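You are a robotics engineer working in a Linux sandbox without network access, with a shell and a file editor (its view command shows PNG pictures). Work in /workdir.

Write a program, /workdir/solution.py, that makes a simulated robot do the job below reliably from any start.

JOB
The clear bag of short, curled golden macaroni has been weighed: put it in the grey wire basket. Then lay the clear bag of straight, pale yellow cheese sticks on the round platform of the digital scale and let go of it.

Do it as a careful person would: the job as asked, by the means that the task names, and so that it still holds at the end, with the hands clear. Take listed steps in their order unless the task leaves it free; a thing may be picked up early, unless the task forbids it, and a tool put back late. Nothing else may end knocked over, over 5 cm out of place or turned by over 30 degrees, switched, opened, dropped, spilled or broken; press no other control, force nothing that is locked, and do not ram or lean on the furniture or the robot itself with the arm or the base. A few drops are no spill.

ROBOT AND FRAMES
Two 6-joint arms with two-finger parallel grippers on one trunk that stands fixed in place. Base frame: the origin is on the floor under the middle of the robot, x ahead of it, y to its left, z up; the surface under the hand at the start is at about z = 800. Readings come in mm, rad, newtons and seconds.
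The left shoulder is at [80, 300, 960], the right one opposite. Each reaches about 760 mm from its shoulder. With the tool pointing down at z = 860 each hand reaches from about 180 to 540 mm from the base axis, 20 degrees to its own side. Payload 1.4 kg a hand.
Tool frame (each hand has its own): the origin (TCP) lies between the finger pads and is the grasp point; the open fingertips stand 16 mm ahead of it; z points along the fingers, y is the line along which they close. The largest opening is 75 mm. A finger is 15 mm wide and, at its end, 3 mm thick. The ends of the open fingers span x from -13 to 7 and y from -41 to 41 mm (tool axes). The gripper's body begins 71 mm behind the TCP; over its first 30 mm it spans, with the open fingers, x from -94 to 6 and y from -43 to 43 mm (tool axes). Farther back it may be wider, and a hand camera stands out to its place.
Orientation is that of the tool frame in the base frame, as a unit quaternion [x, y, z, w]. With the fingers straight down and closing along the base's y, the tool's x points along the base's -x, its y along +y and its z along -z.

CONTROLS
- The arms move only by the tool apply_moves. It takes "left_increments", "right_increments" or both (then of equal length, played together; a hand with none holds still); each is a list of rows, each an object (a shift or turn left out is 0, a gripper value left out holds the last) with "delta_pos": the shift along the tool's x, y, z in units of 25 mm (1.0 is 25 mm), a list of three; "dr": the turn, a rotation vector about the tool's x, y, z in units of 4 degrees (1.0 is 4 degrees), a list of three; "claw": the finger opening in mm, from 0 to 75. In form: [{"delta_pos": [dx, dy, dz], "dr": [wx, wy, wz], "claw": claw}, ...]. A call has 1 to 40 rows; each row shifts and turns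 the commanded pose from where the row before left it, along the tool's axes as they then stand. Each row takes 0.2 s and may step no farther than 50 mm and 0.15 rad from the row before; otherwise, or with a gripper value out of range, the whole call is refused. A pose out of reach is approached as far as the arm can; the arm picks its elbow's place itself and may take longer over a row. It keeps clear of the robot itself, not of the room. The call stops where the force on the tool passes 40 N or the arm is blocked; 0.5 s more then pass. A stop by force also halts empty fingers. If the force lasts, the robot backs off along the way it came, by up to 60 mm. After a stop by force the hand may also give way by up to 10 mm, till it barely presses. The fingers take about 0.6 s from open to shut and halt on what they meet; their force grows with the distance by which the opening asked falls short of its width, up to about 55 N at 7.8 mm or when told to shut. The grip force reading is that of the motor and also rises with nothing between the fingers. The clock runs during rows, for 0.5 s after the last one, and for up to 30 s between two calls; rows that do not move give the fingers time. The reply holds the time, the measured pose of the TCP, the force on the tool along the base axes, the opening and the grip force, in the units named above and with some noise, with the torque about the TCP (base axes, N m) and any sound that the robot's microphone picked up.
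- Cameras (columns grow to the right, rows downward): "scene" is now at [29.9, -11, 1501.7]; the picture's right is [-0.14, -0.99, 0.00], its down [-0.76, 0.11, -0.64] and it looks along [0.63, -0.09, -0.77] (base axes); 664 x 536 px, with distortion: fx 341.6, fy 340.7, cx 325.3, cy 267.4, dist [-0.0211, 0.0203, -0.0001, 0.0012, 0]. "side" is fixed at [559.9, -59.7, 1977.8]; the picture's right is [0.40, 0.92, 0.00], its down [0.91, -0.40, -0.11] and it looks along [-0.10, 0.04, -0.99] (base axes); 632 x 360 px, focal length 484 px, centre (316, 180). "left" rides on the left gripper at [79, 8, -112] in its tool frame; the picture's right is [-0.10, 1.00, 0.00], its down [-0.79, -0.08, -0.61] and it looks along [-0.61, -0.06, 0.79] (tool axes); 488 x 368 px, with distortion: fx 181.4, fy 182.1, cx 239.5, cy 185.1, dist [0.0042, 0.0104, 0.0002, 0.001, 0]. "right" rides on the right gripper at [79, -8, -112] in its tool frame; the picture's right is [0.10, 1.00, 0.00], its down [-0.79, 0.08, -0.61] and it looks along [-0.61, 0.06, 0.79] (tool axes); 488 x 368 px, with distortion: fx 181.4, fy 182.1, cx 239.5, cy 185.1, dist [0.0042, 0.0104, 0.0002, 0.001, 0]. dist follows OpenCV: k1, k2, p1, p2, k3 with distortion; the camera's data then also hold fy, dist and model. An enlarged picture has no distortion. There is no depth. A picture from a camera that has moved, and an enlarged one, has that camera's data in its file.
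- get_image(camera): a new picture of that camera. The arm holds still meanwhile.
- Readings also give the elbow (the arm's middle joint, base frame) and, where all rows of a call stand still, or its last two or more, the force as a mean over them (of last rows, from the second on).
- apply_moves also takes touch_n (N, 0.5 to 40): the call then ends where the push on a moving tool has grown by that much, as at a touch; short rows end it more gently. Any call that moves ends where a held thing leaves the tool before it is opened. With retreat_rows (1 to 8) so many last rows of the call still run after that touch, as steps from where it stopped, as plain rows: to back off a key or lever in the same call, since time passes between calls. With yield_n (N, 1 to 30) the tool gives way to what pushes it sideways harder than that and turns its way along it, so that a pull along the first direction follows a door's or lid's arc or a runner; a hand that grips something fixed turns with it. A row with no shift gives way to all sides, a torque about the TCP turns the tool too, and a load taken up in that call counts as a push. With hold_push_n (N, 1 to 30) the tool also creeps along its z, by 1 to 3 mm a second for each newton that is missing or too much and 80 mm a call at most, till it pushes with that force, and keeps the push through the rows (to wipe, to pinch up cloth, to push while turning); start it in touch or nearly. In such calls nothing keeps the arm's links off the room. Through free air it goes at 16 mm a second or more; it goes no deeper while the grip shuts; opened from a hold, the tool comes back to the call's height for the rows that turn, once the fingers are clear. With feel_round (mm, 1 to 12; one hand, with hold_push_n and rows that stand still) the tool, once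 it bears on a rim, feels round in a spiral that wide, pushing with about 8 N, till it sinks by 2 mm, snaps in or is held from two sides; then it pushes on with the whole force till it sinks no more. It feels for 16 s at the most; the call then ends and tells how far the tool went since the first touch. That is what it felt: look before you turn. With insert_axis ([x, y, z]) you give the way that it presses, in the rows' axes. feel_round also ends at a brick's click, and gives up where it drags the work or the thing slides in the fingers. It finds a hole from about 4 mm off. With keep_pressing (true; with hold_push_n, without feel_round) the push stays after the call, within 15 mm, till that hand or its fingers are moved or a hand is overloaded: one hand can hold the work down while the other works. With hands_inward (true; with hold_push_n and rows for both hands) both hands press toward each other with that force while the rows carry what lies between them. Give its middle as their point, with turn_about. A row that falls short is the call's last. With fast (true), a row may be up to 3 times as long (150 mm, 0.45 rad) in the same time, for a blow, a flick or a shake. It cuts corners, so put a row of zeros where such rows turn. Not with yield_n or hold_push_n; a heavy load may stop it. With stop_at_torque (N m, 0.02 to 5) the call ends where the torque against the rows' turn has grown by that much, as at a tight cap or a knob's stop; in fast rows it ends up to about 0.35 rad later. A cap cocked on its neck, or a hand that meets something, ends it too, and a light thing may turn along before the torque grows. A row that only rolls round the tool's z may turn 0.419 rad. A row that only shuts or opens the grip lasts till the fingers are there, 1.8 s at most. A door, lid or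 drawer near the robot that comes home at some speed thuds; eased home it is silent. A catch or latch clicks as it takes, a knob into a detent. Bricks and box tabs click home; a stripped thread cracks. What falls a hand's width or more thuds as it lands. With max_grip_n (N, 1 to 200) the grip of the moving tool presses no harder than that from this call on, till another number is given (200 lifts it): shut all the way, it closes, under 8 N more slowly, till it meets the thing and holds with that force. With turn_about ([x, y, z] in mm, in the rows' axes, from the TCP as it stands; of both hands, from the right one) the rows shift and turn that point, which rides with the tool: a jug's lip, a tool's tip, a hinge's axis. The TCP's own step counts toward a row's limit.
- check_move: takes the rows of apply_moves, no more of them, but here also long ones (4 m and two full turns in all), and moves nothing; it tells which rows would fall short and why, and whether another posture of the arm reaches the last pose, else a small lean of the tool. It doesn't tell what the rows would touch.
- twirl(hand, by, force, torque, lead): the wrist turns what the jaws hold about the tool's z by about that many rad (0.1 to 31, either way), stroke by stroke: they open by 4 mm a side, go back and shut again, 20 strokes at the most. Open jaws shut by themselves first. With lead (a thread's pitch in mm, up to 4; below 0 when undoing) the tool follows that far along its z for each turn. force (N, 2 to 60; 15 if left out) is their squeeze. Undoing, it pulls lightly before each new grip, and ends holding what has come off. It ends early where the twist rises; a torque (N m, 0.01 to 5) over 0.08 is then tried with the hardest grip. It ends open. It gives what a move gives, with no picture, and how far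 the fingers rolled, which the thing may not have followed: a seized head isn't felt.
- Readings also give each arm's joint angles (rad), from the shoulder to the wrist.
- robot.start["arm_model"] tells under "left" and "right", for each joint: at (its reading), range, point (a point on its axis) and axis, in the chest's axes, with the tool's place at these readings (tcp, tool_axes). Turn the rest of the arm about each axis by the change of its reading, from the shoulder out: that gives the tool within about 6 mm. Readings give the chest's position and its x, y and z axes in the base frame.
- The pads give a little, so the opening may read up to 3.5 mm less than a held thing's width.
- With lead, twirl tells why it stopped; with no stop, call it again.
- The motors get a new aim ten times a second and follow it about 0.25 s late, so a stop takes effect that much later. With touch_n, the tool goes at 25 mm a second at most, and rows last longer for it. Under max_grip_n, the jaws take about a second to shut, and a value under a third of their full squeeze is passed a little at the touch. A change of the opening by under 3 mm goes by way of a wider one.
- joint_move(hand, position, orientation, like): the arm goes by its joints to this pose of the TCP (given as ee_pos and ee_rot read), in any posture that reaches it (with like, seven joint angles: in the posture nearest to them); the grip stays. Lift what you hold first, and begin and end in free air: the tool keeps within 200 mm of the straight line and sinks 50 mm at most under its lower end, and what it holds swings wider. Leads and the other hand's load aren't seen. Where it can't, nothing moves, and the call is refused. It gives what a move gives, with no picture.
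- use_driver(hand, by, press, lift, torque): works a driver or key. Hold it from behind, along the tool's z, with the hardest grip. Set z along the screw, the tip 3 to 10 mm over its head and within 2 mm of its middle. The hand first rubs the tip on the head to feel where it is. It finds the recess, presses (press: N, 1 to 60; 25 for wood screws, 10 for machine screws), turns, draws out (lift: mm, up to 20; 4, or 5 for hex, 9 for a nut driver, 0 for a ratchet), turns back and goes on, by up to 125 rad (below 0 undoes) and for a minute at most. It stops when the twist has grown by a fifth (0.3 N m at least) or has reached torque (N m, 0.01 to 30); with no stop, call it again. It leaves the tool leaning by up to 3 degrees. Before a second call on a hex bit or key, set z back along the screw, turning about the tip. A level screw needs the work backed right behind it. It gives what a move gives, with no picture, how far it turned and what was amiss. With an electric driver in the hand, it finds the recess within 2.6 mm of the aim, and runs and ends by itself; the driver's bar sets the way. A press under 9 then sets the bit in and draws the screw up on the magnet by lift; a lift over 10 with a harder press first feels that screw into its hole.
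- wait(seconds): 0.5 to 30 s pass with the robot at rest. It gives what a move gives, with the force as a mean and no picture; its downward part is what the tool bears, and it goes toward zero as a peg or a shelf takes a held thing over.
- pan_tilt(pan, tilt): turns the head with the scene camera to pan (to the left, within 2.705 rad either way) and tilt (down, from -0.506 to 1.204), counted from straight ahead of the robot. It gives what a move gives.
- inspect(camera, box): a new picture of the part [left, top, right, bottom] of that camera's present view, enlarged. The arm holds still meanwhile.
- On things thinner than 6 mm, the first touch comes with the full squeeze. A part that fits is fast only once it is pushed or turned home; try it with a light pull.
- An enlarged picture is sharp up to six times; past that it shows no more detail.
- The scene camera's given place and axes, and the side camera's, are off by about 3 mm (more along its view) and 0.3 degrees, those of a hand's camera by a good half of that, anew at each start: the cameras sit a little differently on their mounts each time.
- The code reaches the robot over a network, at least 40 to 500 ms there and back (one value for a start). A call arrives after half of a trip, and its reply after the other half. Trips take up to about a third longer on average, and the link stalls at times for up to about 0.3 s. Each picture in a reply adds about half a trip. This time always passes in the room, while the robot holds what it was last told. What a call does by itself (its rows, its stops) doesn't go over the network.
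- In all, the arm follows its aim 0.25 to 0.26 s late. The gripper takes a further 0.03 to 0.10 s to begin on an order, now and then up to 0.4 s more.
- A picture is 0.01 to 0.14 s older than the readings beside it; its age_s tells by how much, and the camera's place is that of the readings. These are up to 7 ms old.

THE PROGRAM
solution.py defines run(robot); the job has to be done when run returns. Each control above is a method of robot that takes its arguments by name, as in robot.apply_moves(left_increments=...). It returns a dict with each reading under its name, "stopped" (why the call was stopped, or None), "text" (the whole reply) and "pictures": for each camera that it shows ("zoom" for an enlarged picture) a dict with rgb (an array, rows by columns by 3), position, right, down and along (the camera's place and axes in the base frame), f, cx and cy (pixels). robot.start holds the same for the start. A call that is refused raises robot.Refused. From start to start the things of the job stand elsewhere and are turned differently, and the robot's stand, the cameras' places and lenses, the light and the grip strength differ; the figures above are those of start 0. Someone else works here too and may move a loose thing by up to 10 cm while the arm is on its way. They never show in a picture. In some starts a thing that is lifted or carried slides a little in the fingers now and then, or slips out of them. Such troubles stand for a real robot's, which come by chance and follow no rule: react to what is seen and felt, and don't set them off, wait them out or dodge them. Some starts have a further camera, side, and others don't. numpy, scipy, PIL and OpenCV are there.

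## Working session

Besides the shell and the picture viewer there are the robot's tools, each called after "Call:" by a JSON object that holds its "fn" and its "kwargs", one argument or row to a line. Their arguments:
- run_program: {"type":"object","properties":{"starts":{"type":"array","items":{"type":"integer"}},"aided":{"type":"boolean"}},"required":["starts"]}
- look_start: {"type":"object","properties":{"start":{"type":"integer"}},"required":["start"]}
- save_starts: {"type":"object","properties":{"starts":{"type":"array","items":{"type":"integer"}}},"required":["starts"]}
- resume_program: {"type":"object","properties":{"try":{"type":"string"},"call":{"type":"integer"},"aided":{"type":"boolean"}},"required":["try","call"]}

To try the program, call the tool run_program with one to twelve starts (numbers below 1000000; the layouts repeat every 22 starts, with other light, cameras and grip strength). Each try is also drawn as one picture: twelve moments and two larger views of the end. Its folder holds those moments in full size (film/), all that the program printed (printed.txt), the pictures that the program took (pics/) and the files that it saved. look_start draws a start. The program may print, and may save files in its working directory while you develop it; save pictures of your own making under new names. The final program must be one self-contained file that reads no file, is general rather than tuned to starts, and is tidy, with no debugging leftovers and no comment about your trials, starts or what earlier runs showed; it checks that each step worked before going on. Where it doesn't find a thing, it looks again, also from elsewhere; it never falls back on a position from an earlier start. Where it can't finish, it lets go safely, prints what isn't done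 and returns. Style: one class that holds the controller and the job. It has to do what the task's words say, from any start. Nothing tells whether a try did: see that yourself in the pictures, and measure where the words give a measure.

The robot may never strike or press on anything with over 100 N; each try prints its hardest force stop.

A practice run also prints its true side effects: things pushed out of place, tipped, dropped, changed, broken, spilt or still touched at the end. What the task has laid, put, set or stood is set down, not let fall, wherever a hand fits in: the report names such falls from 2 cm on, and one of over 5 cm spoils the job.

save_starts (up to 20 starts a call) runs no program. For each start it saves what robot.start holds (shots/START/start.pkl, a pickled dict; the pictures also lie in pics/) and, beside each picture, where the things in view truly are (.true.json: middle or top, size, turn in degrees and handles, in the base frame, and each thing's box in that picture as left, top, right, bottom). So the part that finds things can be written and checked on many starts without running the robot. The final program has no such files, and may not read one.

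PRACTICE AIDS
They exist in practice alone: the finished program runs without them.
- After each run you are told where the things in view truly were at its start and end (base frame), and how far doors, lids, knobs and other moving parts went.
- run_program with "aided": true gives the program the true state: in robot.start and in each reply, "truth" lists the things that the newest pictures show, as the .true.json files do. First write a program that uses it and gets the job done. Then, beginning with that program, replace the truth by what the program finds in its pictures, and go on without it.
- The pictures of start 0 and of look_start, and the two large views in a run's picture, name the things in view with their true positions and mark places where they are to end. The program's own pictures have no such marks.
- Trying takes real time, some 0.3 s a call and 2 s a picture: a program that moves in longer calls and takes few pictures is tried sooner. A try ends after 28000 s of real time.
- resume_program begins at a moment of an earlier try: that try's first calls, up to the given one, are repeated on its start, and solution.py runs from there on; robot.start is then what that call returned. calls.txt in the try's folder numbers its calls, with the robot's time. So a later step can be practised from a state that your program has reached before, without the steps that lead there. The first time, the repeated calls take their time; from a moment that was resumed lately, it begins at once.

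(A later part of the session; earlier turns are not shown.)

```bash
cd /workdir && cp main.py solution.py && wc -l solution.py && cat solution.py
```

```text
730 solution.py
"""Put the macaroni bag in the wire basket, then lay the cheese stick bag on the scale.

Lengths are in mm and angles in degrees, in the base frame.
A hand pose is [x, y, z, heading, lean, roll]: the fingers lean from straight down toward
the heading, and at roll 0 they close along a level line.
A frame is [x, y, turn]: the scale's lies in its platform, the basket's in its middle.
"""
import cv2
import numpy as np
from scipy.spatial.transform import Rotation


class BagWeigher:
    SIDE = {"left": 1, "right": -1}
    MACARONI, CHEESE = "macaroni bag", "cheese stick bag"
    HUE = {MACARONI: 45.0, CHEESE: 50.0}

    TABLE = 800.0
    PLATFORM = TABLE + 36
    PANEL = TABLE + 28
    BASKET_FLOOR = TABLE + 5
    RIM = TABLE + 147
    # Height, weight and contrast of the basket's rings, from its floor to its rim.
    RINGS = ((3, 0.22, 0.3), (40, 0.07, 0.3), (78, 0.07, 0.3), (116, 0.07, 0.3), (147, 0.57, 0.5))
    BAG_TOP, FLAP_SHIFT = 16.0, 15.0
    WORK_MIDDLE, WORK_HALF = np.array([570.0, 0.0]), np.array([270.0, 540.0])

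    OPEN, FINGERTIP = 75.0, 16.0
    GRIP_N, PRESS_N = 32.0, 11.0
    # Thickness of a pinched fold that is trusted at once, and of the thinnest that is ever carried.
    FIRM_FOLD, THIN_FOLD = {MACARONI: 4.5, CHEESE: 3.0}, 1.5
    HIGH = RIM + 90
    ATTEMPTS = 8

    class Unfinished(Exception):
        """The job cannot be taken any farther."""

    def __init__(self, robot):
        self.robot = robot
        self.state = robot.start
        self.arms = {hand: self.arm_geometry(robot.start["arm_model"][hand]) for hand in self.SIDE}
        self.command = {hand: self.measured(hand) for hand in self.SIDE}
        self.pose = {hand: np.r_[place, np.degrees(np.arctan2(-axes[0, 1], axes[1, 1])), 0, 0]
                     for hand, (place, axes) in self.command.items()}
        self.views = dict(robot.start["pictures"])
        self.white = {}
        self.hue = dict(self.HUE)
        self.scale = self.basket = None
        self.carrier = None
        self.pinched_at, self.held_flap, self.laid_flap = np.zeros((3, 2))
        self.least_fold = self.THIN_FOLD

    # ------------------------------------------------------------------ geometry

    @staticmethod
    def unit(angle):
        return np.stack([np.cos(np.radians(angle)), np.sin(np.radians(angle))], -1)

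    def to_frame(self, points, frame):
        offset = points[..., :2] - frame[:2]
        return np.stack([offset @ self.unit(frame[2]), offset @ self.unit(frame[2] + 90)], -1)

    def from_frame(self, points, frame):
        return frame[:2] + points @ self.unit(frame[2] + np.array([0, 90]))

    @staticmethod
    def differ(frame, other):
        return np.linalg.norm(frame[:2] - other[:2]) > 18 or abs(np.sin(np.radians(frame[2] - other[2]))) > 0.1

    @staticmethod
    def outline_distance(points, half, corner):
        """Distance to a rounded rectangle about the origin, negative inside it."""
        beyond = np.abs(points) - half + corner
        return np.linalg.norm(np.maximum(beyond, 0), axis=-1) + np.minimum(beyond.max(-1), 0) - corner

    def basket_half(self, z):
        """Half length and half width of the basket's tapering wall at height z."""
        share = np.clip((np.asarray(z) - self.TABLE) / (self.RIM - self.TABLE), 0, 1)
        return np.array([137.0, 97.0]) + 9.5 * share[..., None]

    def outside_basket(self, points):
        return self.outline_distance(self.to_frame(points, self.basket), self.basket_half(points[..., 2]), 22)

    def outside_scale(self, points):
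        return self.outline_distance(self.to_frame(points, self.scale) + [32, 0], np.array([96, 62]), 15)

    def support(self, place):
        """Height of the surface under a place."""
        if self.outside_scale(place) < 0:
            return self.PLATFORM
        if self.outside_basket(np.r_[place[:2], self.TABLE]) < 0:
            return self.BASKET_FLOOR
        return self.TABLE

    # ------------------------------------------------------------------ reach and clearance

    def arm_geometry(self, model):
        """Link lengths and limits of an arm, in the upright plane that it works in."""
        chest = np.array(self.state["chest position"])
        points, axes, limits = np.array(model["point"]) + chest, np.array(model["axis"]), np.array(model["range"])
        wrist = points[6] + axes[6] * ((points[5] - points[6]) @ axes[6])
        outward = np.cross(axes[1], [0, 0, 1])
        chain = np.array([[(p - points[0]) @ outward, p[2]] for p in (points[1], points[3], points[4], wrist)])
        links = np.diff(chain, axis=0)
        bends = -np.diff(np.r_[np.pi / 2, np.arctan2(links[:, 1], links[:, 0])])
        bend_limits = np.array([limits[j] - model["at"][j] + bend for j, bend in zip((1, 3, 4), bends)])
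        bend_limits[1, 0] = max(bend_limits[1, 0], 0.3)
        return {"pivot": points[0, :2], "shoulder": chain[0], "lengths": np.linalg.norm(links, axis=1),
                "bend limits": bend_limits + [0.06, -0.06], "roll limit": limits[6, 1] - 0.2,
                "wrist": np.array(model["tool_axes"]) @ (wrist - chest - model["tcp"])}

    @staticmethod
    def tool_axes(poses):
        heading, lean, roll = np.moveaxis(np.radians(poses[..., 3:]), -1, 0)
        z = np.stack([np.cos(heading) * np.sin(lean), np.sin(heading) * np.sin(lean), -np.cos(lean)], -1)
        level = np.stack([-np.sin(heading), np.cos(heading), np.zeros_like(heading)], -1)
        y = level * np.cos(roll)[..., None] + np.cross(z, level) * np.sin(roll)[..., None]
        return np.stack([np.cross(y, z), y, z], -1)

    def bearing(self, hand, place):
        out = place[..., :2] - self.arms[hand]["pivot"]
        return np.degrees(np.arctan2(out[..., 1], out[..., 0]))

    def reachable(self, hand, poses):
        arm, axes = self.arms[hand], self.tool_axes(poses)
        upper, fore, last = arm["lengths"]
        wrist = poses[..., :3] + axes @ arm["wrist"]
        out = wrist[..., :2] - arm["pivot"]
        radius = np.linalg.norm(out, axis=-1)
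        out = out / radius[..., None]
        slope = np.arctan2(axes[..., 2, 2], (axes[..., :2, 2] * out).sum(-1))
        ahead = radius - last * np.cos(slope) - arm["shoulder"][0]
        above = wrist[..., 2] - last * np.sin(slope) - arm["shoulder"][1]
        elbow = np.arccos(np.clip((ahead ** 2 + above ** 2 - upper ** 2 - fore ** 2) / (2 * upper * fore), -1, 1))
        rise = np.arctan2(above, ahead) + np.arctan2(fore * np.sin(elbow), upper + fore * np.cos(elbow))
        bends = np.stack([np.pi / 2 - rise, elbow, rise - elbow - slope], -1)
        roll_cos = (axes[..., :2, 0] * out).sum(-1) * np.sin(slope) - axes[..., 2, 0] * np.cos(slope)
        within = (bends > arm["bend limits"][:, 0]) & (bends < arm["bend limits"][:, 1])
        return within.all(-1) & (roll_cos > np.cos(arm["roll limit"]))

    def leaned(self, hand, poses):
        """The poses with the least added lean that brings them in reach, and where that works."""
        added = np.arange(0.0, 72, 2)
        trials = np.repeat(poses[..., None, :], len(added), -2)
        trials[..., 4] += added
        good = self.reachable(hand, trials) & (trials[..., 4] <= 75)
        result = poses.copy()
        result[..., 4] += added[good.argmax(-1)]
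        return result, good.any(-1)

    def clearance(self, poses, gap):
        """Room between the hand, as a set of balls, and the table, scale and basket."""
        balls = [(85, 0, -120, 22), (45, 0, -130, 12), (-44, 0, -125, 38), (-44, 0, -166, 42), (-44, 0, -215, 50)]
        for side in (-1, 1):
            balls += [(x, side * 30, -84, 16) for x in (-80, -44, -8)]
            balls += [(x, side * (gap / 2 + 14), -64, 16) for x in (-80, -44, -8)]
        fingers = [(x, side * (gap / 2 + 3), z, 10) for side in (-1, 1) for x, z in ((-3, 6), (-8, -15), (-35, -38))]
        balls = np.array(balls + fingers, float)
        points = poses[..., None, :3] + np.einsum("...ij,kj->...ki", self.tool_axes(poses), balls[:, :3])
        z = points[..., 2]
        basket = np.hypot(self.outside_basket(points), np.maximum(z - self.RIM, 0)) - 3
        scale = np.hypot(np.maximum(self.outside_scale(points), 0), np.maximum(z - self.PLATFORM, 0))
        below = np.minimum(scale, z - self.TABLE)
        below[..., -len(fingers):] = np.inf
        return (np.minimum(basket, below) - balls[:, 3]).min(-1)

    def plan_descent(self, hand, spots, costs, surface, top, gap, rolls=(0,), most_lean=50):
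        """The best upright way from the top down to fingertips on one of the spots, or None."""
        turns, rolls = np.meshgrid(np.arange(-75, 76, 7.5), rolls)
        turns, rolls = turns.ravel(), rolls.ravel()
        bottom = surface + self.FINGERTIP
        heights = np.linspace(top, bottom, int((top - bottom) / 20) + 2)
        poses = np.zeros((len(spots), len(turns), len(heights), 6))
        poses[..., :2] = spots[:, None, None]
        poses[..., 2] = heights
        poses[..., 3] = self.bearing(hand, spots.mean(0)) + turns[:, None]
        poses[..., 5] = rolls[:, None]
        lean = self.leaned(hand, poses[:, :, -1])[0][..., 4]
        tips_ahead = self.FINGERTIP * np.sin(np.radians(lean))[..., None] * self.unit(poses[:, :, 0, 3])
        poses[..., :2] -= tips_ahead[:, :, None]
        poses, good = self.leaned(hand, poses)
        low = heights <= bottom + 50
        poses[:, :, low, 4] = poses[:, :, low, 4].max(-1, keepdims=True)
        room, lean = self.clearance(poses, gap).min(-1), poses[:, :, -1, 4]
        score = np.minimum(room, 30) - 0.3 * lean - 0.05 * np.abs(turns) - costs[:, None]
        score[~good.all(-1) | (room < 3) | (lean > most_lean)] = -np.inf
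        best = np.unravel_index(score.argmax(), score.shape)
        return poses[best] if np.isfinite(score[best]) else None

    # ------------------------------------------------------------------ motion

    def measured(self, hand):
        axes = Rotation.from_quat(self.state[hand + "_ee_rot"]).as_matrix()
        return np.array(self.state[hand + "_ee_pos"], float), axes

    def fingertips(self, hand):
        place, axes = self.measured(hand)
        return place + self.FINGERTIP * axes[:, 2]

    def send(self, hand, rows, **options):
        """Plays rows; if they are cut short, the command starts again from where the hand is."""
        self.state = self.robot.apply_moves(**{hand + "_increments": rows}, **options)
        if self.state["stopped"] or "out of reach" in self.state["text"]:
            self.command[hand] = self.measured(hand)
            self.pose[hand][:3] = self.command[hand][0]
            return False
        return True

    def follow(self, hand, poses, step):
        """Goes through the poses at no more than step mm a row; tells whether it got there."""
        poses = np.atleast_2d(poses)
        if not len(poses):
            return True
        place, axes = self.command[hand]
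        rows = []
        for pose, goal_axes in zip(poses, self.tool_axes(poses)):
            shift, turn = pose[:3] - place, Rotation.from_matrix(axes.T @ goal_axes).as_rotvec()
            count = int(max(np.linalg.norm(shift) / step, np.linalg.norm(turn) / 0.11)) + 1
            for i in range(count):
                row_axes = axes @ Rotation.from_rotvec(turn * i / count).as_matrix()
                rows.append({"delta_pos": (shift @ row_axes / count / 25).tolist(),
                             "dr": (np.degrees(turn) / count / 4).tolist()})
            place, axes = pose[:3].copy(), goal_axes
        passed = np.vstack([self.pose[hand], poses])
        self.command[hand], self.pose[hand] = (place, axes), poses[-1].copy()
        for first in range(0, len(rows), 40):
            if not self.send(hand, rows[first:first + 40]):
                nearest = np.linalg.norm(passed[:, :3] - self.pose[hand][:3], axis=1).argmin()
                self.pose[hand][3:] = passed[nearest, 3:]
                return False
        return True

    def line(self, hand, start, end):
        """Poses along a straight line, without its start, leaned and if need be turned to be in reach."""
        count = int(max(np.linalg.norm(end[:3] - start[:3]) / 35, np.abs(end[3:] - start[3:]).max() / 6)) + 1
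        wanted = np.linspace(start, end, count + 1)[1:]
        trials = np.repeat(wanted[:, None], 11, 1)
        trials[..., 3] = np.linspace(wanted[:, 3], self.bearing(hand, wanted), 11).T
        trials, good = self.leaned(hand, trials)
        return trials[np.arange(count), good.argmax(1)]

    def travel(self, hand, goal, lowest):
        """Up, across and down to the goal, as low as leaves room for the hand and its load."""
        here, gap = self.pose[hand], self.state[hand + "_finger_gap"]
        for height in np.r_[np.arange(lowest, self.HIGH, 30), self.HIGH]:
            up, over = here.copy(), goal.copy()
            up[2], over[2] = max(height, here[2]), max(height, goal[2])
            across = self.line(hand, up, over)
            if height < self.HIGH:
                needed = min(25, self.clearance(np.array([up, over]), gap).min()) - 1
                load_room = np.abs(self.outside_basket(across)).min() if self.carrier else np.inf
                if self.clearance(across, gap).min() >= needed and load_room > 75:
                    break
        return self.follow(hand, np.vstack([self.line(hand, here, up), across, self.line(hand, over, goal)]), 36)

    def park(self, hand):
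        """Takes a hand high and aside, out of the head camera's view of the work."""
        side = self.SIDE[hand]
        goal = self.leaned(hand, np.array([300, side * 420, self.HIGH, side * 20, 10, 0], float))[0]
        for _ in range(3):
            if np.allclose(self.pose[hand], goal) or self.travel(hand, goal, self.HIGH):
                return
        raise self.Unfinished(f"the {hand} arm is blocked")

    def set_grip(self, hand, opening):
        for _ in range(2):
            if self.send(hand, [{"claw": opening}] * 2, max_grip_n=self.GRIP_N):
                return

    def narrow(self, hand):
        """Makes an empty hand slimmer and eases it inward, away from the tall things at the table's side.

        If something stands between the fingers, it opens again and stays where it is.
        """
        self.set_grip(hand, self.OPEN / 2)
        if self.state[hand + "_finger_gap"] > self.OPEN / 2 + 4:
            self.set_grip(hand, self.OPEN)
        else:
            self.follow(hand, self.pose[hand] - [0, 14 * self.SIDE[hand], 0, 0, 0, 0], 8)

    def touch_down(self, hand, way, surface, force):
        """Follows a way down, then feels for the surface and presses on it with that force.

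        The soft arm lags the command in proportion to the push, and the hand yields sideways,
        which the command makes up for. Tells whether the surface was met where it should be.
        """
        goal = way[-1]
        pose = goal.copy()
        pose[2] += 28
        if not self.follow(hand, np.vstack([way[way[:, 2] > pose[2] + 10], pose]), 22):
< truncated lines 293-451 >
...line": outline[:, 0], "area": area, "support": support,
                         "hue": float(np.median(hue[patch])), "flap": flap})
        return bags

    @staticmethod
    def flap_side(plane, patch):
        """The way from a bag's contents to its empty flap, which lies opposite the white label."""
        pixels = np.argwhere(patch)
        hull = cv2.fillConvexPoly(np.zeros(patch.shape, np.float32), cv2.convexHull(pixels[:, ::-1].copy()), 1)
        whiteness = cv2.blur(hull * np.clip(plane[..., 2] - 0.6, 0, None), (11, 11))
        away = pixels.mean(0) - np.unravel_index(whiteness.argmax(), whiteness.shape)
        return away / np.linalg.norm(away)

    def pick_out(self, name, bags):
        """The named bag: the macaroni is the more golden, the cheese sticks the paler yellow."""
        bags = sorted(bags, key=lambda bag: -bag["area"])[:2]
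        if len(bags) == 2 and abs(bags[0]["hue"] - bags[1]["hue"]) > 2:
            return (min if name == self.MACARONI else max)(bags, key=lambda bag: bag["hue"])
        for bag in bags:
            if min(self.hue, key=lambda kind: abs(self.hue[kind] - bag["hue"])) == name:
                return bag
        return None

    def survey(self, name):
        """With the hands aside, finds the scale, the basket and the named bag."""
        for hand in self.SIDE:
            self.park(hand)
        middle = np.r_[self.WORK_MIDDLE, self.TABLE]
        looks = [("scene", 0, 0, 540), ("scene", 0, 0, 400), ("scene", 0.3, 250, 420), ("scene", -0.3, -250, 420)]
        if "side" in self.views:
            looks.append(("side", 0, 0, 700))
        scale = basket = bag = None
        for camera, pan, aside, radius in looks:
            if abs(self.state["head pan, tilt"][0] - pan) > 0.05:
                self.turn_head(pan)
            picture = self.look(middle + [0, aside, 0], radius, camera)
            if scale is None:
                scale = self.find_scale(picture, np.r_[self.WORK_MIDDLE, 0], self.WORK_HALF - 80)
            if basket is None:
                basket = self.find_basket(picture, np.r_[self.WORK_MIDDLE, 0], self.WORK_HALF - 100)
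            if scale is not None and basket is not None:
                self.scale, self.basket = scale, basket
                bag = self.pick_out(name, self.find_bags(picture))
                if bag is not None:
                    break
        if abs(self.state["head pan, tilt"][0]) > 0.05:
            self.turn_head(0)
        if bag is None:
            missing = "scale" if scale is None else "basket" if basket is None else name
            raise self.Unfinished(f"the {missing} is nowhere to be seen")
        self.hue[name] = bag["hue"]
        return bag

    def unchanged(self, bag):
        """Whether the bag and the basket, as far as the arm lets them show, are still where they were."""
        picture = self.look(np.r_[self.WORK_MIDDLE, self.TABLE], 540)
        basket, _ = self.best_frame(picture, self.basket_likeness, self.basket[:2], np.array([110, 110]),
                                    self.basket[2] + np.arange(-12, 13, 2), 2)
        inside = [min(cv2.pointPolygonTest(bag["outline"], point.tolist(), True) for point in seen["outline"])
                  for seen in self.find_bags(picture)]
        return max(inside, default=-np.inf) > -12 and not self.differ(basket, self.basket)

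    def place_has_moved(self, name):
        """Looks at the bag's place anew and keeps what it finds."""
        known, find = (self.basket, self.find_basket) if name == self.MACARONI else (self.scale, self.find_scale)
        seen = find(self.look(np.r_[known[:2], self.PLATFORM], 340), known, np.array([120, 120]), 30)
        if seen is None or not self.differ(seen, known):
            return False
        known[:] = seen
        return True

    def hand_view(self, hand):
        """A picture of the hand's camera, where it shows snacks, and each pixel's distance from the fingertips."""
        picture = self.robot.get_image(camera=hand)["pictures"][hand]
        u, v, depth = self.camera_matrix(picture) @ (self.fingertips(hand) - picture["position"])
        rgb = picture["rgb"].astype(np.float32)
        pale = rgb[(rgb.min(2) > 0.7 * rgb.max(2)) & (rgb.sum(2) > np.median(rgb.sum(2)))]
        yellow = self.snack_colour(rgb / (np.median(pale, axis=0) if len(pale) else np.float32(255)))[0]
        yellow = cv2.morphologyEx(yellow.astype(np.uint8), cv2.MORPH_OPEN, np.ones((3, 3), np.uint8)) > 0
        rows, columns = np.indices(yellow.shape)
        return picture, yellow, np.hypot(columns - u / depth, rows - v / depth) * depth / picture["f"]

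    def holding(self, hand):
        """Whether the shut fingers stand apart, or the hand's camera sees snacks at their tips."""
        if self.state[hand + "_finger_gap"] > 1.0:
            return True
        _, yellow, distance = self.hand_view(hand)
        return yellow[distance < 35].mean() > 0.15

    def stays_behind(self, hand, way, height):
        """Raises the open hand by stages; tells whether the bag moves in its pictures as a thing at rest does."""
        before, was, _ = self.hand_view(hand)
        for rise in (35, 55, 90):
            self.slide(hand, way, height + rise, 10)
            after, now, distance = self.hand_view(hand)
            planes = [self.camera_matrix(view) @ np.c_[np.eye(3, 2), [0, 0, way[-1, 2]] - view["position"]]
                      for view in (before, after)]
            at_rest = cv2.warpPerspective(was.astype(np.uint8), planes[1] @ np.linalg.inv(planes[0]), was.shape[::-1])
            near = distance < 90
            clings, rests = [(guess & now)[near].sum() / max((guess | now)[near].sum(), 500)
                             for guess in (was, at_rest > 0)]
            if clings > max(rests, 0.35):
                return False
            before, was = after, now
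        return True

    # ------------------------------------------------------------------ the job

    def whole_middle(self, bag):
        """The middle of a bag with its empty flap."""
        return bag["middle"] + self.FLAP_SHIFT * bag["flap"]

    def in_place(self, name, bag):
        if name == self.MACARONI:
            return self.outside_basket(np.r_[bag["middle"], self.RIM]) < 0
        return bag["support"] == self.PLATFORM and np.linalg.norm(self.whole_middle(bag) - self.scale[:2]) < 27

    def plan_pinch(self, hand, bag):
        offsets = np.array([[0, 0]] + [r * self.unit(a) for r in (12, 24) for a in range(0, 360, 45)])
        costs = 0.03 * (offsets ** 2).sum(1)
        top = self.HIGH if bag["support"] == self.BASKET_FLOOR else bag["support"] + 130
        most_lean = 50 if bag["support"] == self.PLATFORM else 38
        return self.plan_descent(hand, bag["middle"] + offsets, costs, bag["support"], top, self.OPEN,
                                 most_lean=most_lean)

    def plan_release(self, hand, name):
        if name == self.CHEESE:
            heading = self.bearing(hand, self.scale)
            for _ in range(2):
                spot = self.from_frame(self.pinched_at, np.r_[self.scale[:2], heading])
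                way = self.plan_descent(hand, spot[None], np.zeros(1), self.PLATFORM, self.PLATFORM + 90,
                                        self.OPEN, most_lean=58)
                heading = heading if way is None else way[-1, 3]
            return way
        offsets = np.array([(x, y) for x in range(-60, 61, 15) for y in (-20, 0, 20)], float)
        spots, costs = self.from_frame(offsets, self.basket), np.linalg.norm(offsets * [0.1, 0.2], axis=1)
        return self.plan_descent(hand, spots, costs, self.BASKET_FLOOR, self.HIGH, self.OPEN)

    def choose_hand(self, name, bag):
        """The hand that best reaches both the bag and its place, and its way down to the bag if there is one."""
        ends = np.array([bag["middle"], (self.basket if name == self.MACARONI else self.scale)[:2]])
        hands = sorted(self.SIDE, key=lambda hand: np.linalg.norm(ends - self.arms[hand]["pivot"], axis=1).sum())
        hands = [hand for hand in hands if self.plan_release(hand, name) is not None]
        if not hands:
            raise self.Unfinished(f"the place for the {name} is out of reach")
        for hand in hands:
            way = self.plan_pinch(hand, bag)
            if way is not None:
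                return hand, way
        return hands[0], None

    def draw_nearer(self, hand, bag):
        """Slides a bag that lies too far off for a pinch nearer, with the shut fingertips on it."""
        inward = self.bearing(hand, bag["middle"]) + 180
        spots = bag["middle"] + np.outer([0, 15, 30], self.unit(inward))
        way = self.plan_descent(hand, spots, np.array([0, 3, 8]), self.TABLE, self.TABLE + 110, 0, (-90, 90), 56)
        if way is None or bag["support"] != self.TABLE:
            raise self.Unfinished("the bag lies out of reach")

        def merit(turn):
            track = bag["middle"] + np.outer([40, 70, 100], self.unit(inward + turn))
            track = np.column_stack([track, np.full(len(track), self.TABLE)])
            return min(80, self.outside_scale(track).min(), self.outside_basket(track).min()) - 0.1 * abs(turn)

        pull = 100 * self.unit(inward + max(range(-60, 61, 15), key=merit))
        self.set_grip(hand, 0)
        if self.travel(hand, way[0], self.TABLE + 130) and self.touch_down(hand, way, self.TABLE, 4):
            self.follow(hand, self.pose[hand] + np.r_[pull, 0, 0, 0, 0], 8)

    def pick_up(self, hand, bag, way, trust):
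        """Presses the open fingers on the bag, pinches a fold and lifts it a little; tells whether it is firm."""
        self.set_grip(hand, self.OPEN)
        if not self.travel(hand, way[0], self.HIGH - 60) or not (trust or self.unchanged(bag)):
            return False
        if not self.touch_down(hand, way, bag["support"], self.PRESS_N):
            self.slide(hand, way, way[0, 2], 15)
            return False
        self.set_grip(hand, 0)
        self.carrier = hand
        spot = way[-1, :3] + self.FINGERTIP * self.tool_axes(way[-1])[:, 2]
        self.pinched_at = self.to_frame(spot, np.r_[self.whole_middle(bag), way[-1, 3]])
        self.held_flap = self.to_frame(bag["flap"], np.r_[0, 0, way[-1, 3]])
        self.slide(hand, way, self.measured(hand)[0][2] + 40, 8)
        if self.state[hand + "_finger_gap"] >= self.least_fold:
            return True
        self.least_fold = max(self.least_fold - 1, self.THIN_FOLD)
        if self.state[hand + "_finger_gap"] < 1.0 or not self.set_down(hand, way, bag["support"]):
            self.release(hand, way, self.pose[hand][2])
        return False

    def set_down(self, hand, way, surface):
        """Lowers the load to the foot of a way and lets go of it; tells whether it landed."""
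        down = way[way[:, 2] < self.pose[hand][2] + 1]
        if not self.touch_down(hand, down if len(down) else way[-1:], surface, 0):
            return False
        self.release(hand, way, self.measured(hand)[0][2] + 8)
        return True

    def release(self, hand, way, height):
        """Opens with no weight on the bag, works it off a finger that it clings to, and backs out."""
        self.slide(hand, way, height, 6)
        self.set_grip(hand, self.OPEN)
        for attempt in range(6):
            if self.stays_behind(hand, way, height):
                break
            self.slide(hand, way, height + 15, 6)
            self.set_grip(hand, self.OPEN / (3 + attempt))
            self.set_grip(hand, self.OPEN)
        self.carrier = None
        self.slide(hand, way, max(way[0, 2], self.pose[hand][2]), 14)

    def deliver(self, hand, name):
        """Carries the held bag over its place, makes sure the place is still there and sets it down."""
        surface = self.BASKET_FLOOR if name == self.MACARONI else self.PLATFORM
        for attempt in range(5):
            way = self.plan_release(hand, name)
            if way is None:
                raise self.Unfinished(f"the place for the {name} is out of reach")
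            arrived = self.travel(hand, way[0], self.PLATFORM + 90)
            if not self.holding(hand):
                print(f"The {name} slipped from the fingers; looking for it again.")
                self.carrier = None
                return
            sliding_out = self.state[hand + "_finger_gap"] < self.THIN_FOLD
            if not arrived or (attempt < 3 and not sliding_out and self.place_has_moved(name)):
                continue
            if self.set_down(hand, way, surface):
                if name == self.CHEESE:
                    self.laid_flap = self.from_frame(self.held_flap, np.r_[0, 0, way[-1, 3]])
                return
        raise self.Unfinished(f"the {name} could not be set down in its place")

    def put_away(self, name):
        """Brings one bag to its place and sees that it lies there."""
        last, self.least_fold = None, self.FIRM_FOLD[name]
        for _ in range(self.ATTEMPTS):
            bag = self.survey(name)
            if self.in_place(name, bag):
                return
            seen = np.r_[bag["middle"], self.basket[:2]]
            seen_before = last is not None and np.abs(seen - last).max() < 8
            last = seen
            self.pinched_at = np.zeros(2)
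            hand, way = self.choose_hand(name, bag)
            if way is None:
                self.draw_nearer(hand, bag)
            elif self.pick_up(hand, bag, way, seen_before):
                self.deliver(hand, name)
        if not self.in_place(name, self.survey(name)):
            raise self.Unfinished(f"the {name} does not lie in its place")

    def give_up(self):
        """Lays a held bag on what is under it, opens the hand and takes both hands away."""
        hand = self.carrier
        try:
            if hand:
                here, surface = self.pose[hand], self.support(self.pose[hand][:2])
                way = np.vstack([here, self.line(hand, here, np.r_[here[:2], surface + self.FINGERTIP, here[3:]])])
                if not self.set_down(hand, way, surface):
                    self.release(hand, way, self.pose[hand][2])
            for hand in self.SIDE:
                self.park(hand)
        except (self.Unfinished, self.robot.Refused) as trouble:
            print(f"The hands could not be taken away ({trouble}).")

    def run(self):
        todo = "put the macaroni bag in the basket and lay the cheese stick bag on the scale"
        try:
            self.turn_head(0)
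            for hand in self.SIDE:
                self.narrow(hand)
            self.put_away(self.MACARONI)
            todo = "lay the cheese stick bag on the scale"
            self.put_away(self.CHEESE)
            print("Done: the macaroni bag is in the basket and the cheese stick bag lies on the scale.")
        except (self.Unfinished, self.robot.Refused) as trouble:
            print(f"Not done: {todo} ({trouble}).")
            self.give_up()


def run(robot):
    BagWeigher(robot).run()
```

```bash
cd /workdir && sed -n 285,455p solution.py
```

```text
        which the command makes up for. Tells whether the surface was met where it should be.
        """
        goal = way[-1]
        pose = goal.copy()
        pose[2] += 28
        if not self.follow(hand, np.vstack([way[way[:, 2] > pose[2] + 10], pose]), 22):
            return False
        while pose[2] > surface - 60:
            before, axes = self.measured(hand)
            lean = np.degrees(np.arctan2(axes[:2, 2] @ self.unit(goal[3]), -axes[2, 2]))
            pose[:2] = goal[:2] + np.clip(pose[:2] - goal[:2] - 0.5 * (before[:2] - goal[:2]), -18, 18)
            pose[4] = goal[4] + np.clip(pose[4] - goal[4] - 0.5 * (lean - goal[4]), -5, 0)
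            pose[2] -= 7
            pose = self.leaned(hand, pose)[0]
            if not self.follow(hand, pose, 5):
                return False
            z, push = self.measured(hand)[0][2], self.state[hand + "_ft_force"][2]
            lag, stalled = z - pose[2], before[2] - z < 3
            if (stalled and lag > 16 and push >= force) or lag > 20 + 3 * force or (lag > 12 and push > force + 5):
                return z < goal[2] + 45
        return False

    def slide(self, hand, way, height, step):
        """Goes up or down a way to that height."""
        heights = np.linspace(self.pose[hand][2], height, int(abs(height - self.pose[hand][2]) / 20) + 2)[1:]
        poses = np.column_stack([np.interp(heights, way[::-1, 2], column) for column in way[::-1].T])
        poses[:, 2] = heights
        return self.follow(hand, self.leaned(hand, poses)[0], step)

    # ------------------------------------------------------------------ pictures

    @staticmethod
    def camera_matrix(picture):
        lens = np.array([[picture["f"], 0, picture["cx"]], [0, picture["f"], picture["cy"]], [0, 0, 1]])
        return lens @ np.array([picture["right"], picture["down"], picture["along"]])

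    def turn_head(self, pan):
        self.state = self.robot.pan_tilt(pan=pan, tilt=0.9)
        self.views["scene"] = self.robot.get_image(camera="scene")["pictures"]["scene"]

    def look(self, point, radius, camera="scene"):
        """An enlarged, white-balanced picture of the surroundings of a point."""
        view = self.views[camera]
        height, width = view["rgb"].shape[:2]
        u, v, depth = self.camera_matrix(view) @ (point - view["position"])
        half = np.minimum(view["f"] * radius / depth * np.array([1, height / width]), [width / 2, height / 2])
        middle = np.clip([u / depth, v / depth], half, [width, height] - half)
        box = [int(edge) for edge in np.r_[middle - half, middle + half]]
        picture = dict(self.robot.inspect(camera=camera, box=box)["pictures"]["zoom"])
        picture["rgb"] = cv2.GaussianBlur(picture["rgb"].astype(np.float32), (0, 0), 0.6)
        if camera not in self.white:
            self.white[camera] = self.table_white(picture)
        picture["rgb"] /= self.white[camera]
        return picture

    def flatten(self, picture, frame, half, z, pitch):
        """The level plane at height z as seen from above: rows along the frame's x, columns along its y."""
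        corner = np.r_[self.from_frame(-half, frame), z] - picture["position"]
        steps = [np.r_[self.unit(frame[2] + turn) * pitch, 0] for turn in (90, 0)]
        plane = np.column_stack(steps + [corner])
        rows, columns = (2 * half / pitch).astype(int) + 1
        return cv2.warpPerspective(picture["rgb"], self.camera_matrix(picture) @ plane, (columns, rows),
                                   flags=cv2.INTER_LINEAR | cv2.WARP_INVERSE_MAP)

    def table_white(self, picture):
        pixels = self.flatten(picture, np.r_[self.WORK_MIDDLE + [30, 0], 0], np.array([170, 400]), self.TABLE, 4)
        pixels = pixels.reshape(-1, 3)
        pale = pixels[(pixels.min(1) > 0.7 * pixels.max(1)) & (pixels.max(1) < 252)]
        if len(pale) < 100:
            return np.full(3, 255, np.float32)
        return np.median(pale[pale.sum(1) >= np.median(pale.sum(1))], axis=0)

    # ------------------------------------------------------------------ finding things

    def best_frame(self, picture, likeness, middle, half, turns, pitch):
        """The frame within half of the middle at which the likeness peaks, and that peak."""
        best, found = -np.inf, None
        for turn in turns:
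            frame = np.r_[middle, turn]
            span = np.ceil(np.abs(self.unit(turn + np.array([0, 90]))) @ half / pitch) * pitch
            scores = likeness(picture, frame, span, pitch)
            peak = np.unravel_index(scores.argmax(), scores.shape)
            if scores[peak] > best:
                best, found = scores[peak], np.r_[self.from_frame(np.array(peak) * pitch - span, frame), turn]
        return found, best

    def scale_likeness(self, picture, frame, span, pitch):
        """Correlation with the scale's dark panel, its display and its red and blue keys."""
        half = np.array([24, 60])
        points = np.moveaxis(np.mgrid[-24:25:pitch, -60:61:pitch], 0, -1)
        template = np.full(points.shape[:2] + (3,), 0.95, np.float32)
        for y, size, colour in ((0, (17, 56.5), (0.25, 0.31, 0.36)), (24.5, (11, 25), (0.68, 0.8, 0.7)),
                                (-19, (9, 8.5), (1.0, 0.5, 0.58)), (-42, (9, 8.5), (0.58, 0.74, 0.86))):
            inside = np.clip(0.5 - self.outline_distance(points - [0, y], np.array(size), 3) / pitch, 0, 1)
            template += inside[..., None] * (np.array(colour) - template)
        panel = np.r_[self.from_frame(np.array([-100, 0]), frame), frame[2]]
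        seen = np.clip(self.flatten(picture, panel, span + half, self.PANEL, pitch), 0.2, 1.1)
        stress_colour = (3 * np.eye(3) - 2 / 3).astype(np.float32)
        return cv2.matchTemplate(cv2.transform(seen, stress_colour), cv2.transform(template, stress_colour),
                                 cv2.TM_CCOEFF_NORMED)

    def basket_likeness(self, picture, frame, span, pitch):
        """How much of the basket's wire rings, the thick rim above all, shows as dark lines."""
        margin = 160 // pitch
        rows, columns = (2 * span / pitch).astype(int) + 1
        total = np.zeros((rows, columns), np.float32)
        grey = dict(picture, rgb=picture["rgb"][..., 2])
        for height, weight, contrast in self.RINGS:
            z = self.TABLE + height
            plane = np.log(self.flatten(grey, frame, span + margin * pitch, z, pitch) + 0.1)
            half = np.round(self.basket_half(z) / pitch).astype(int)
            for axis, across in enumerate(np.eye(2, dtype=int)):
                beside = np.minimum(np.roll(plane, 6 // pitch, axis), np.roll(plane, -6 // pitch, axis))
                length = 2 * (half[1 - axis] - 20 // pitch) + 1
                lines = cv2.blur(np.clip((beside - plane) / contrast, 0, 1), (length, 1) if axis == 0 else (1, length))
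                lines = cv2.dilate(lines, np.ones(1 + 2 * across, np.uint8))
                for side in (-1, 1):
                    row, column = margin + side * half[axis] * across
                    total += weight / 4 * lines[row:row + rows, column:column + columns]
        return total

    def find_scale(self, picture, guess, half, spread=180):
        frame, _ = self.best_frame(picture, self.scale_likeness, guess[:2], half,
                                   guess[2] + np.arange(-spread, spread, 6), 4)
        frame, score = self.best_frame(picture, self.scale_likeness, frame[:2], np.array([16, 16]),
                                       frame[2] + np.arange(-7, 7.5), 1)
        return frame if score > 0.55 else None

    def find_basket(self, picture, guess, half, spread=90):
        frame, score = self.best_frame(picture, self.basket_likeness, guess[:2], half,
                                       guess[2] + np.arange(-spread, spread, 2), 2)
        return frame if score > 0.3 else None

    @staticmethod
    def snack_colour(rgb):
        """Where a white-balanced picture has the yellow of the snacks, with hue and saturation."""
        hue, saturation, value = cv2.split(cv2.cvtColor(rgb, cv2.COLOR_RGB2HSV))
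        return (hue > 39.5) & (hue < 58) & (saturation > 0.27) & (value > 0.25), hue, saturation

    def find_bags(self, picture):
        """Bag-sized patches of snack pieces, each with its middle, outline, area, hue and support."""
        frame, z, pitch = np.r_[self.WORK_MIDDLE, 0], self.TABLE + self.BAG_TOP, 2
        plane = self.flatten(picture, frame, self.WORK_HALF, z, pitch)
        yellow, hue, saturation = self.snack_colour(plane)
        disc = cv2.getStructuringElement(cv2.MORPH_ELLIPSE, (9, 9))
        solid = cv2.morphologyEx(yellow.astype(np.uint8), cv2.MORPH_OPEN, np.ones((2, 2), np.uint8))
        solid = cv2.morphologyEx(cv2.morphologyEx(solid, cv2.MORPH_CLOSE, disc), cv2.MORPH_OPEN, disc)
        count, labels = cv2.connectedComponents(cv2.dilate(solid, disc))
        eye, bags = picture["position"], []
        for label in range(1, count):
            patch = (labels == label) & yellow
            area = patch.sum() * pitch ** 2
            if not 1200 < area < 15000 or np.median(saturation[patch]) > 0.57:
                continue
            points = np.argwhere(patch) * pitch + self.WORK_MIDDLE - self.WORK_HALF
            raised = eye[:2] + (points - eye[:2]) * (eye[2] - self.PLATFORM - self.BAG_TOP) / (eye[2] - z)
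            if self.support(raised.mean(0)) == self.PLATFORM:
                points = raised
            outline = cv2.convexHull(points.astype(np.float32))
            moments = cv2.moments(outline)
            middle = np.array([moments["m10"], moments["m01"]]) / moments["m00"]
            support = self.support(middle)
            # The label does not stand out on the white platform: there the flap points as it was laid.
            flap = self.laid_flap if support == self.PLATFORM else self.flap_side(plane, patch)
            bags.append({"middle": middle, "outline": outline[:, 0], "area": area, "support": support,
                         "hue": float(np.median(hue[patch])), "flap": flap})
        return bags

    @staticmethod
    def flap_side(plane, patch):
        """The way from a bag's contents to its empty flap, which lies opposite the white label."""
```

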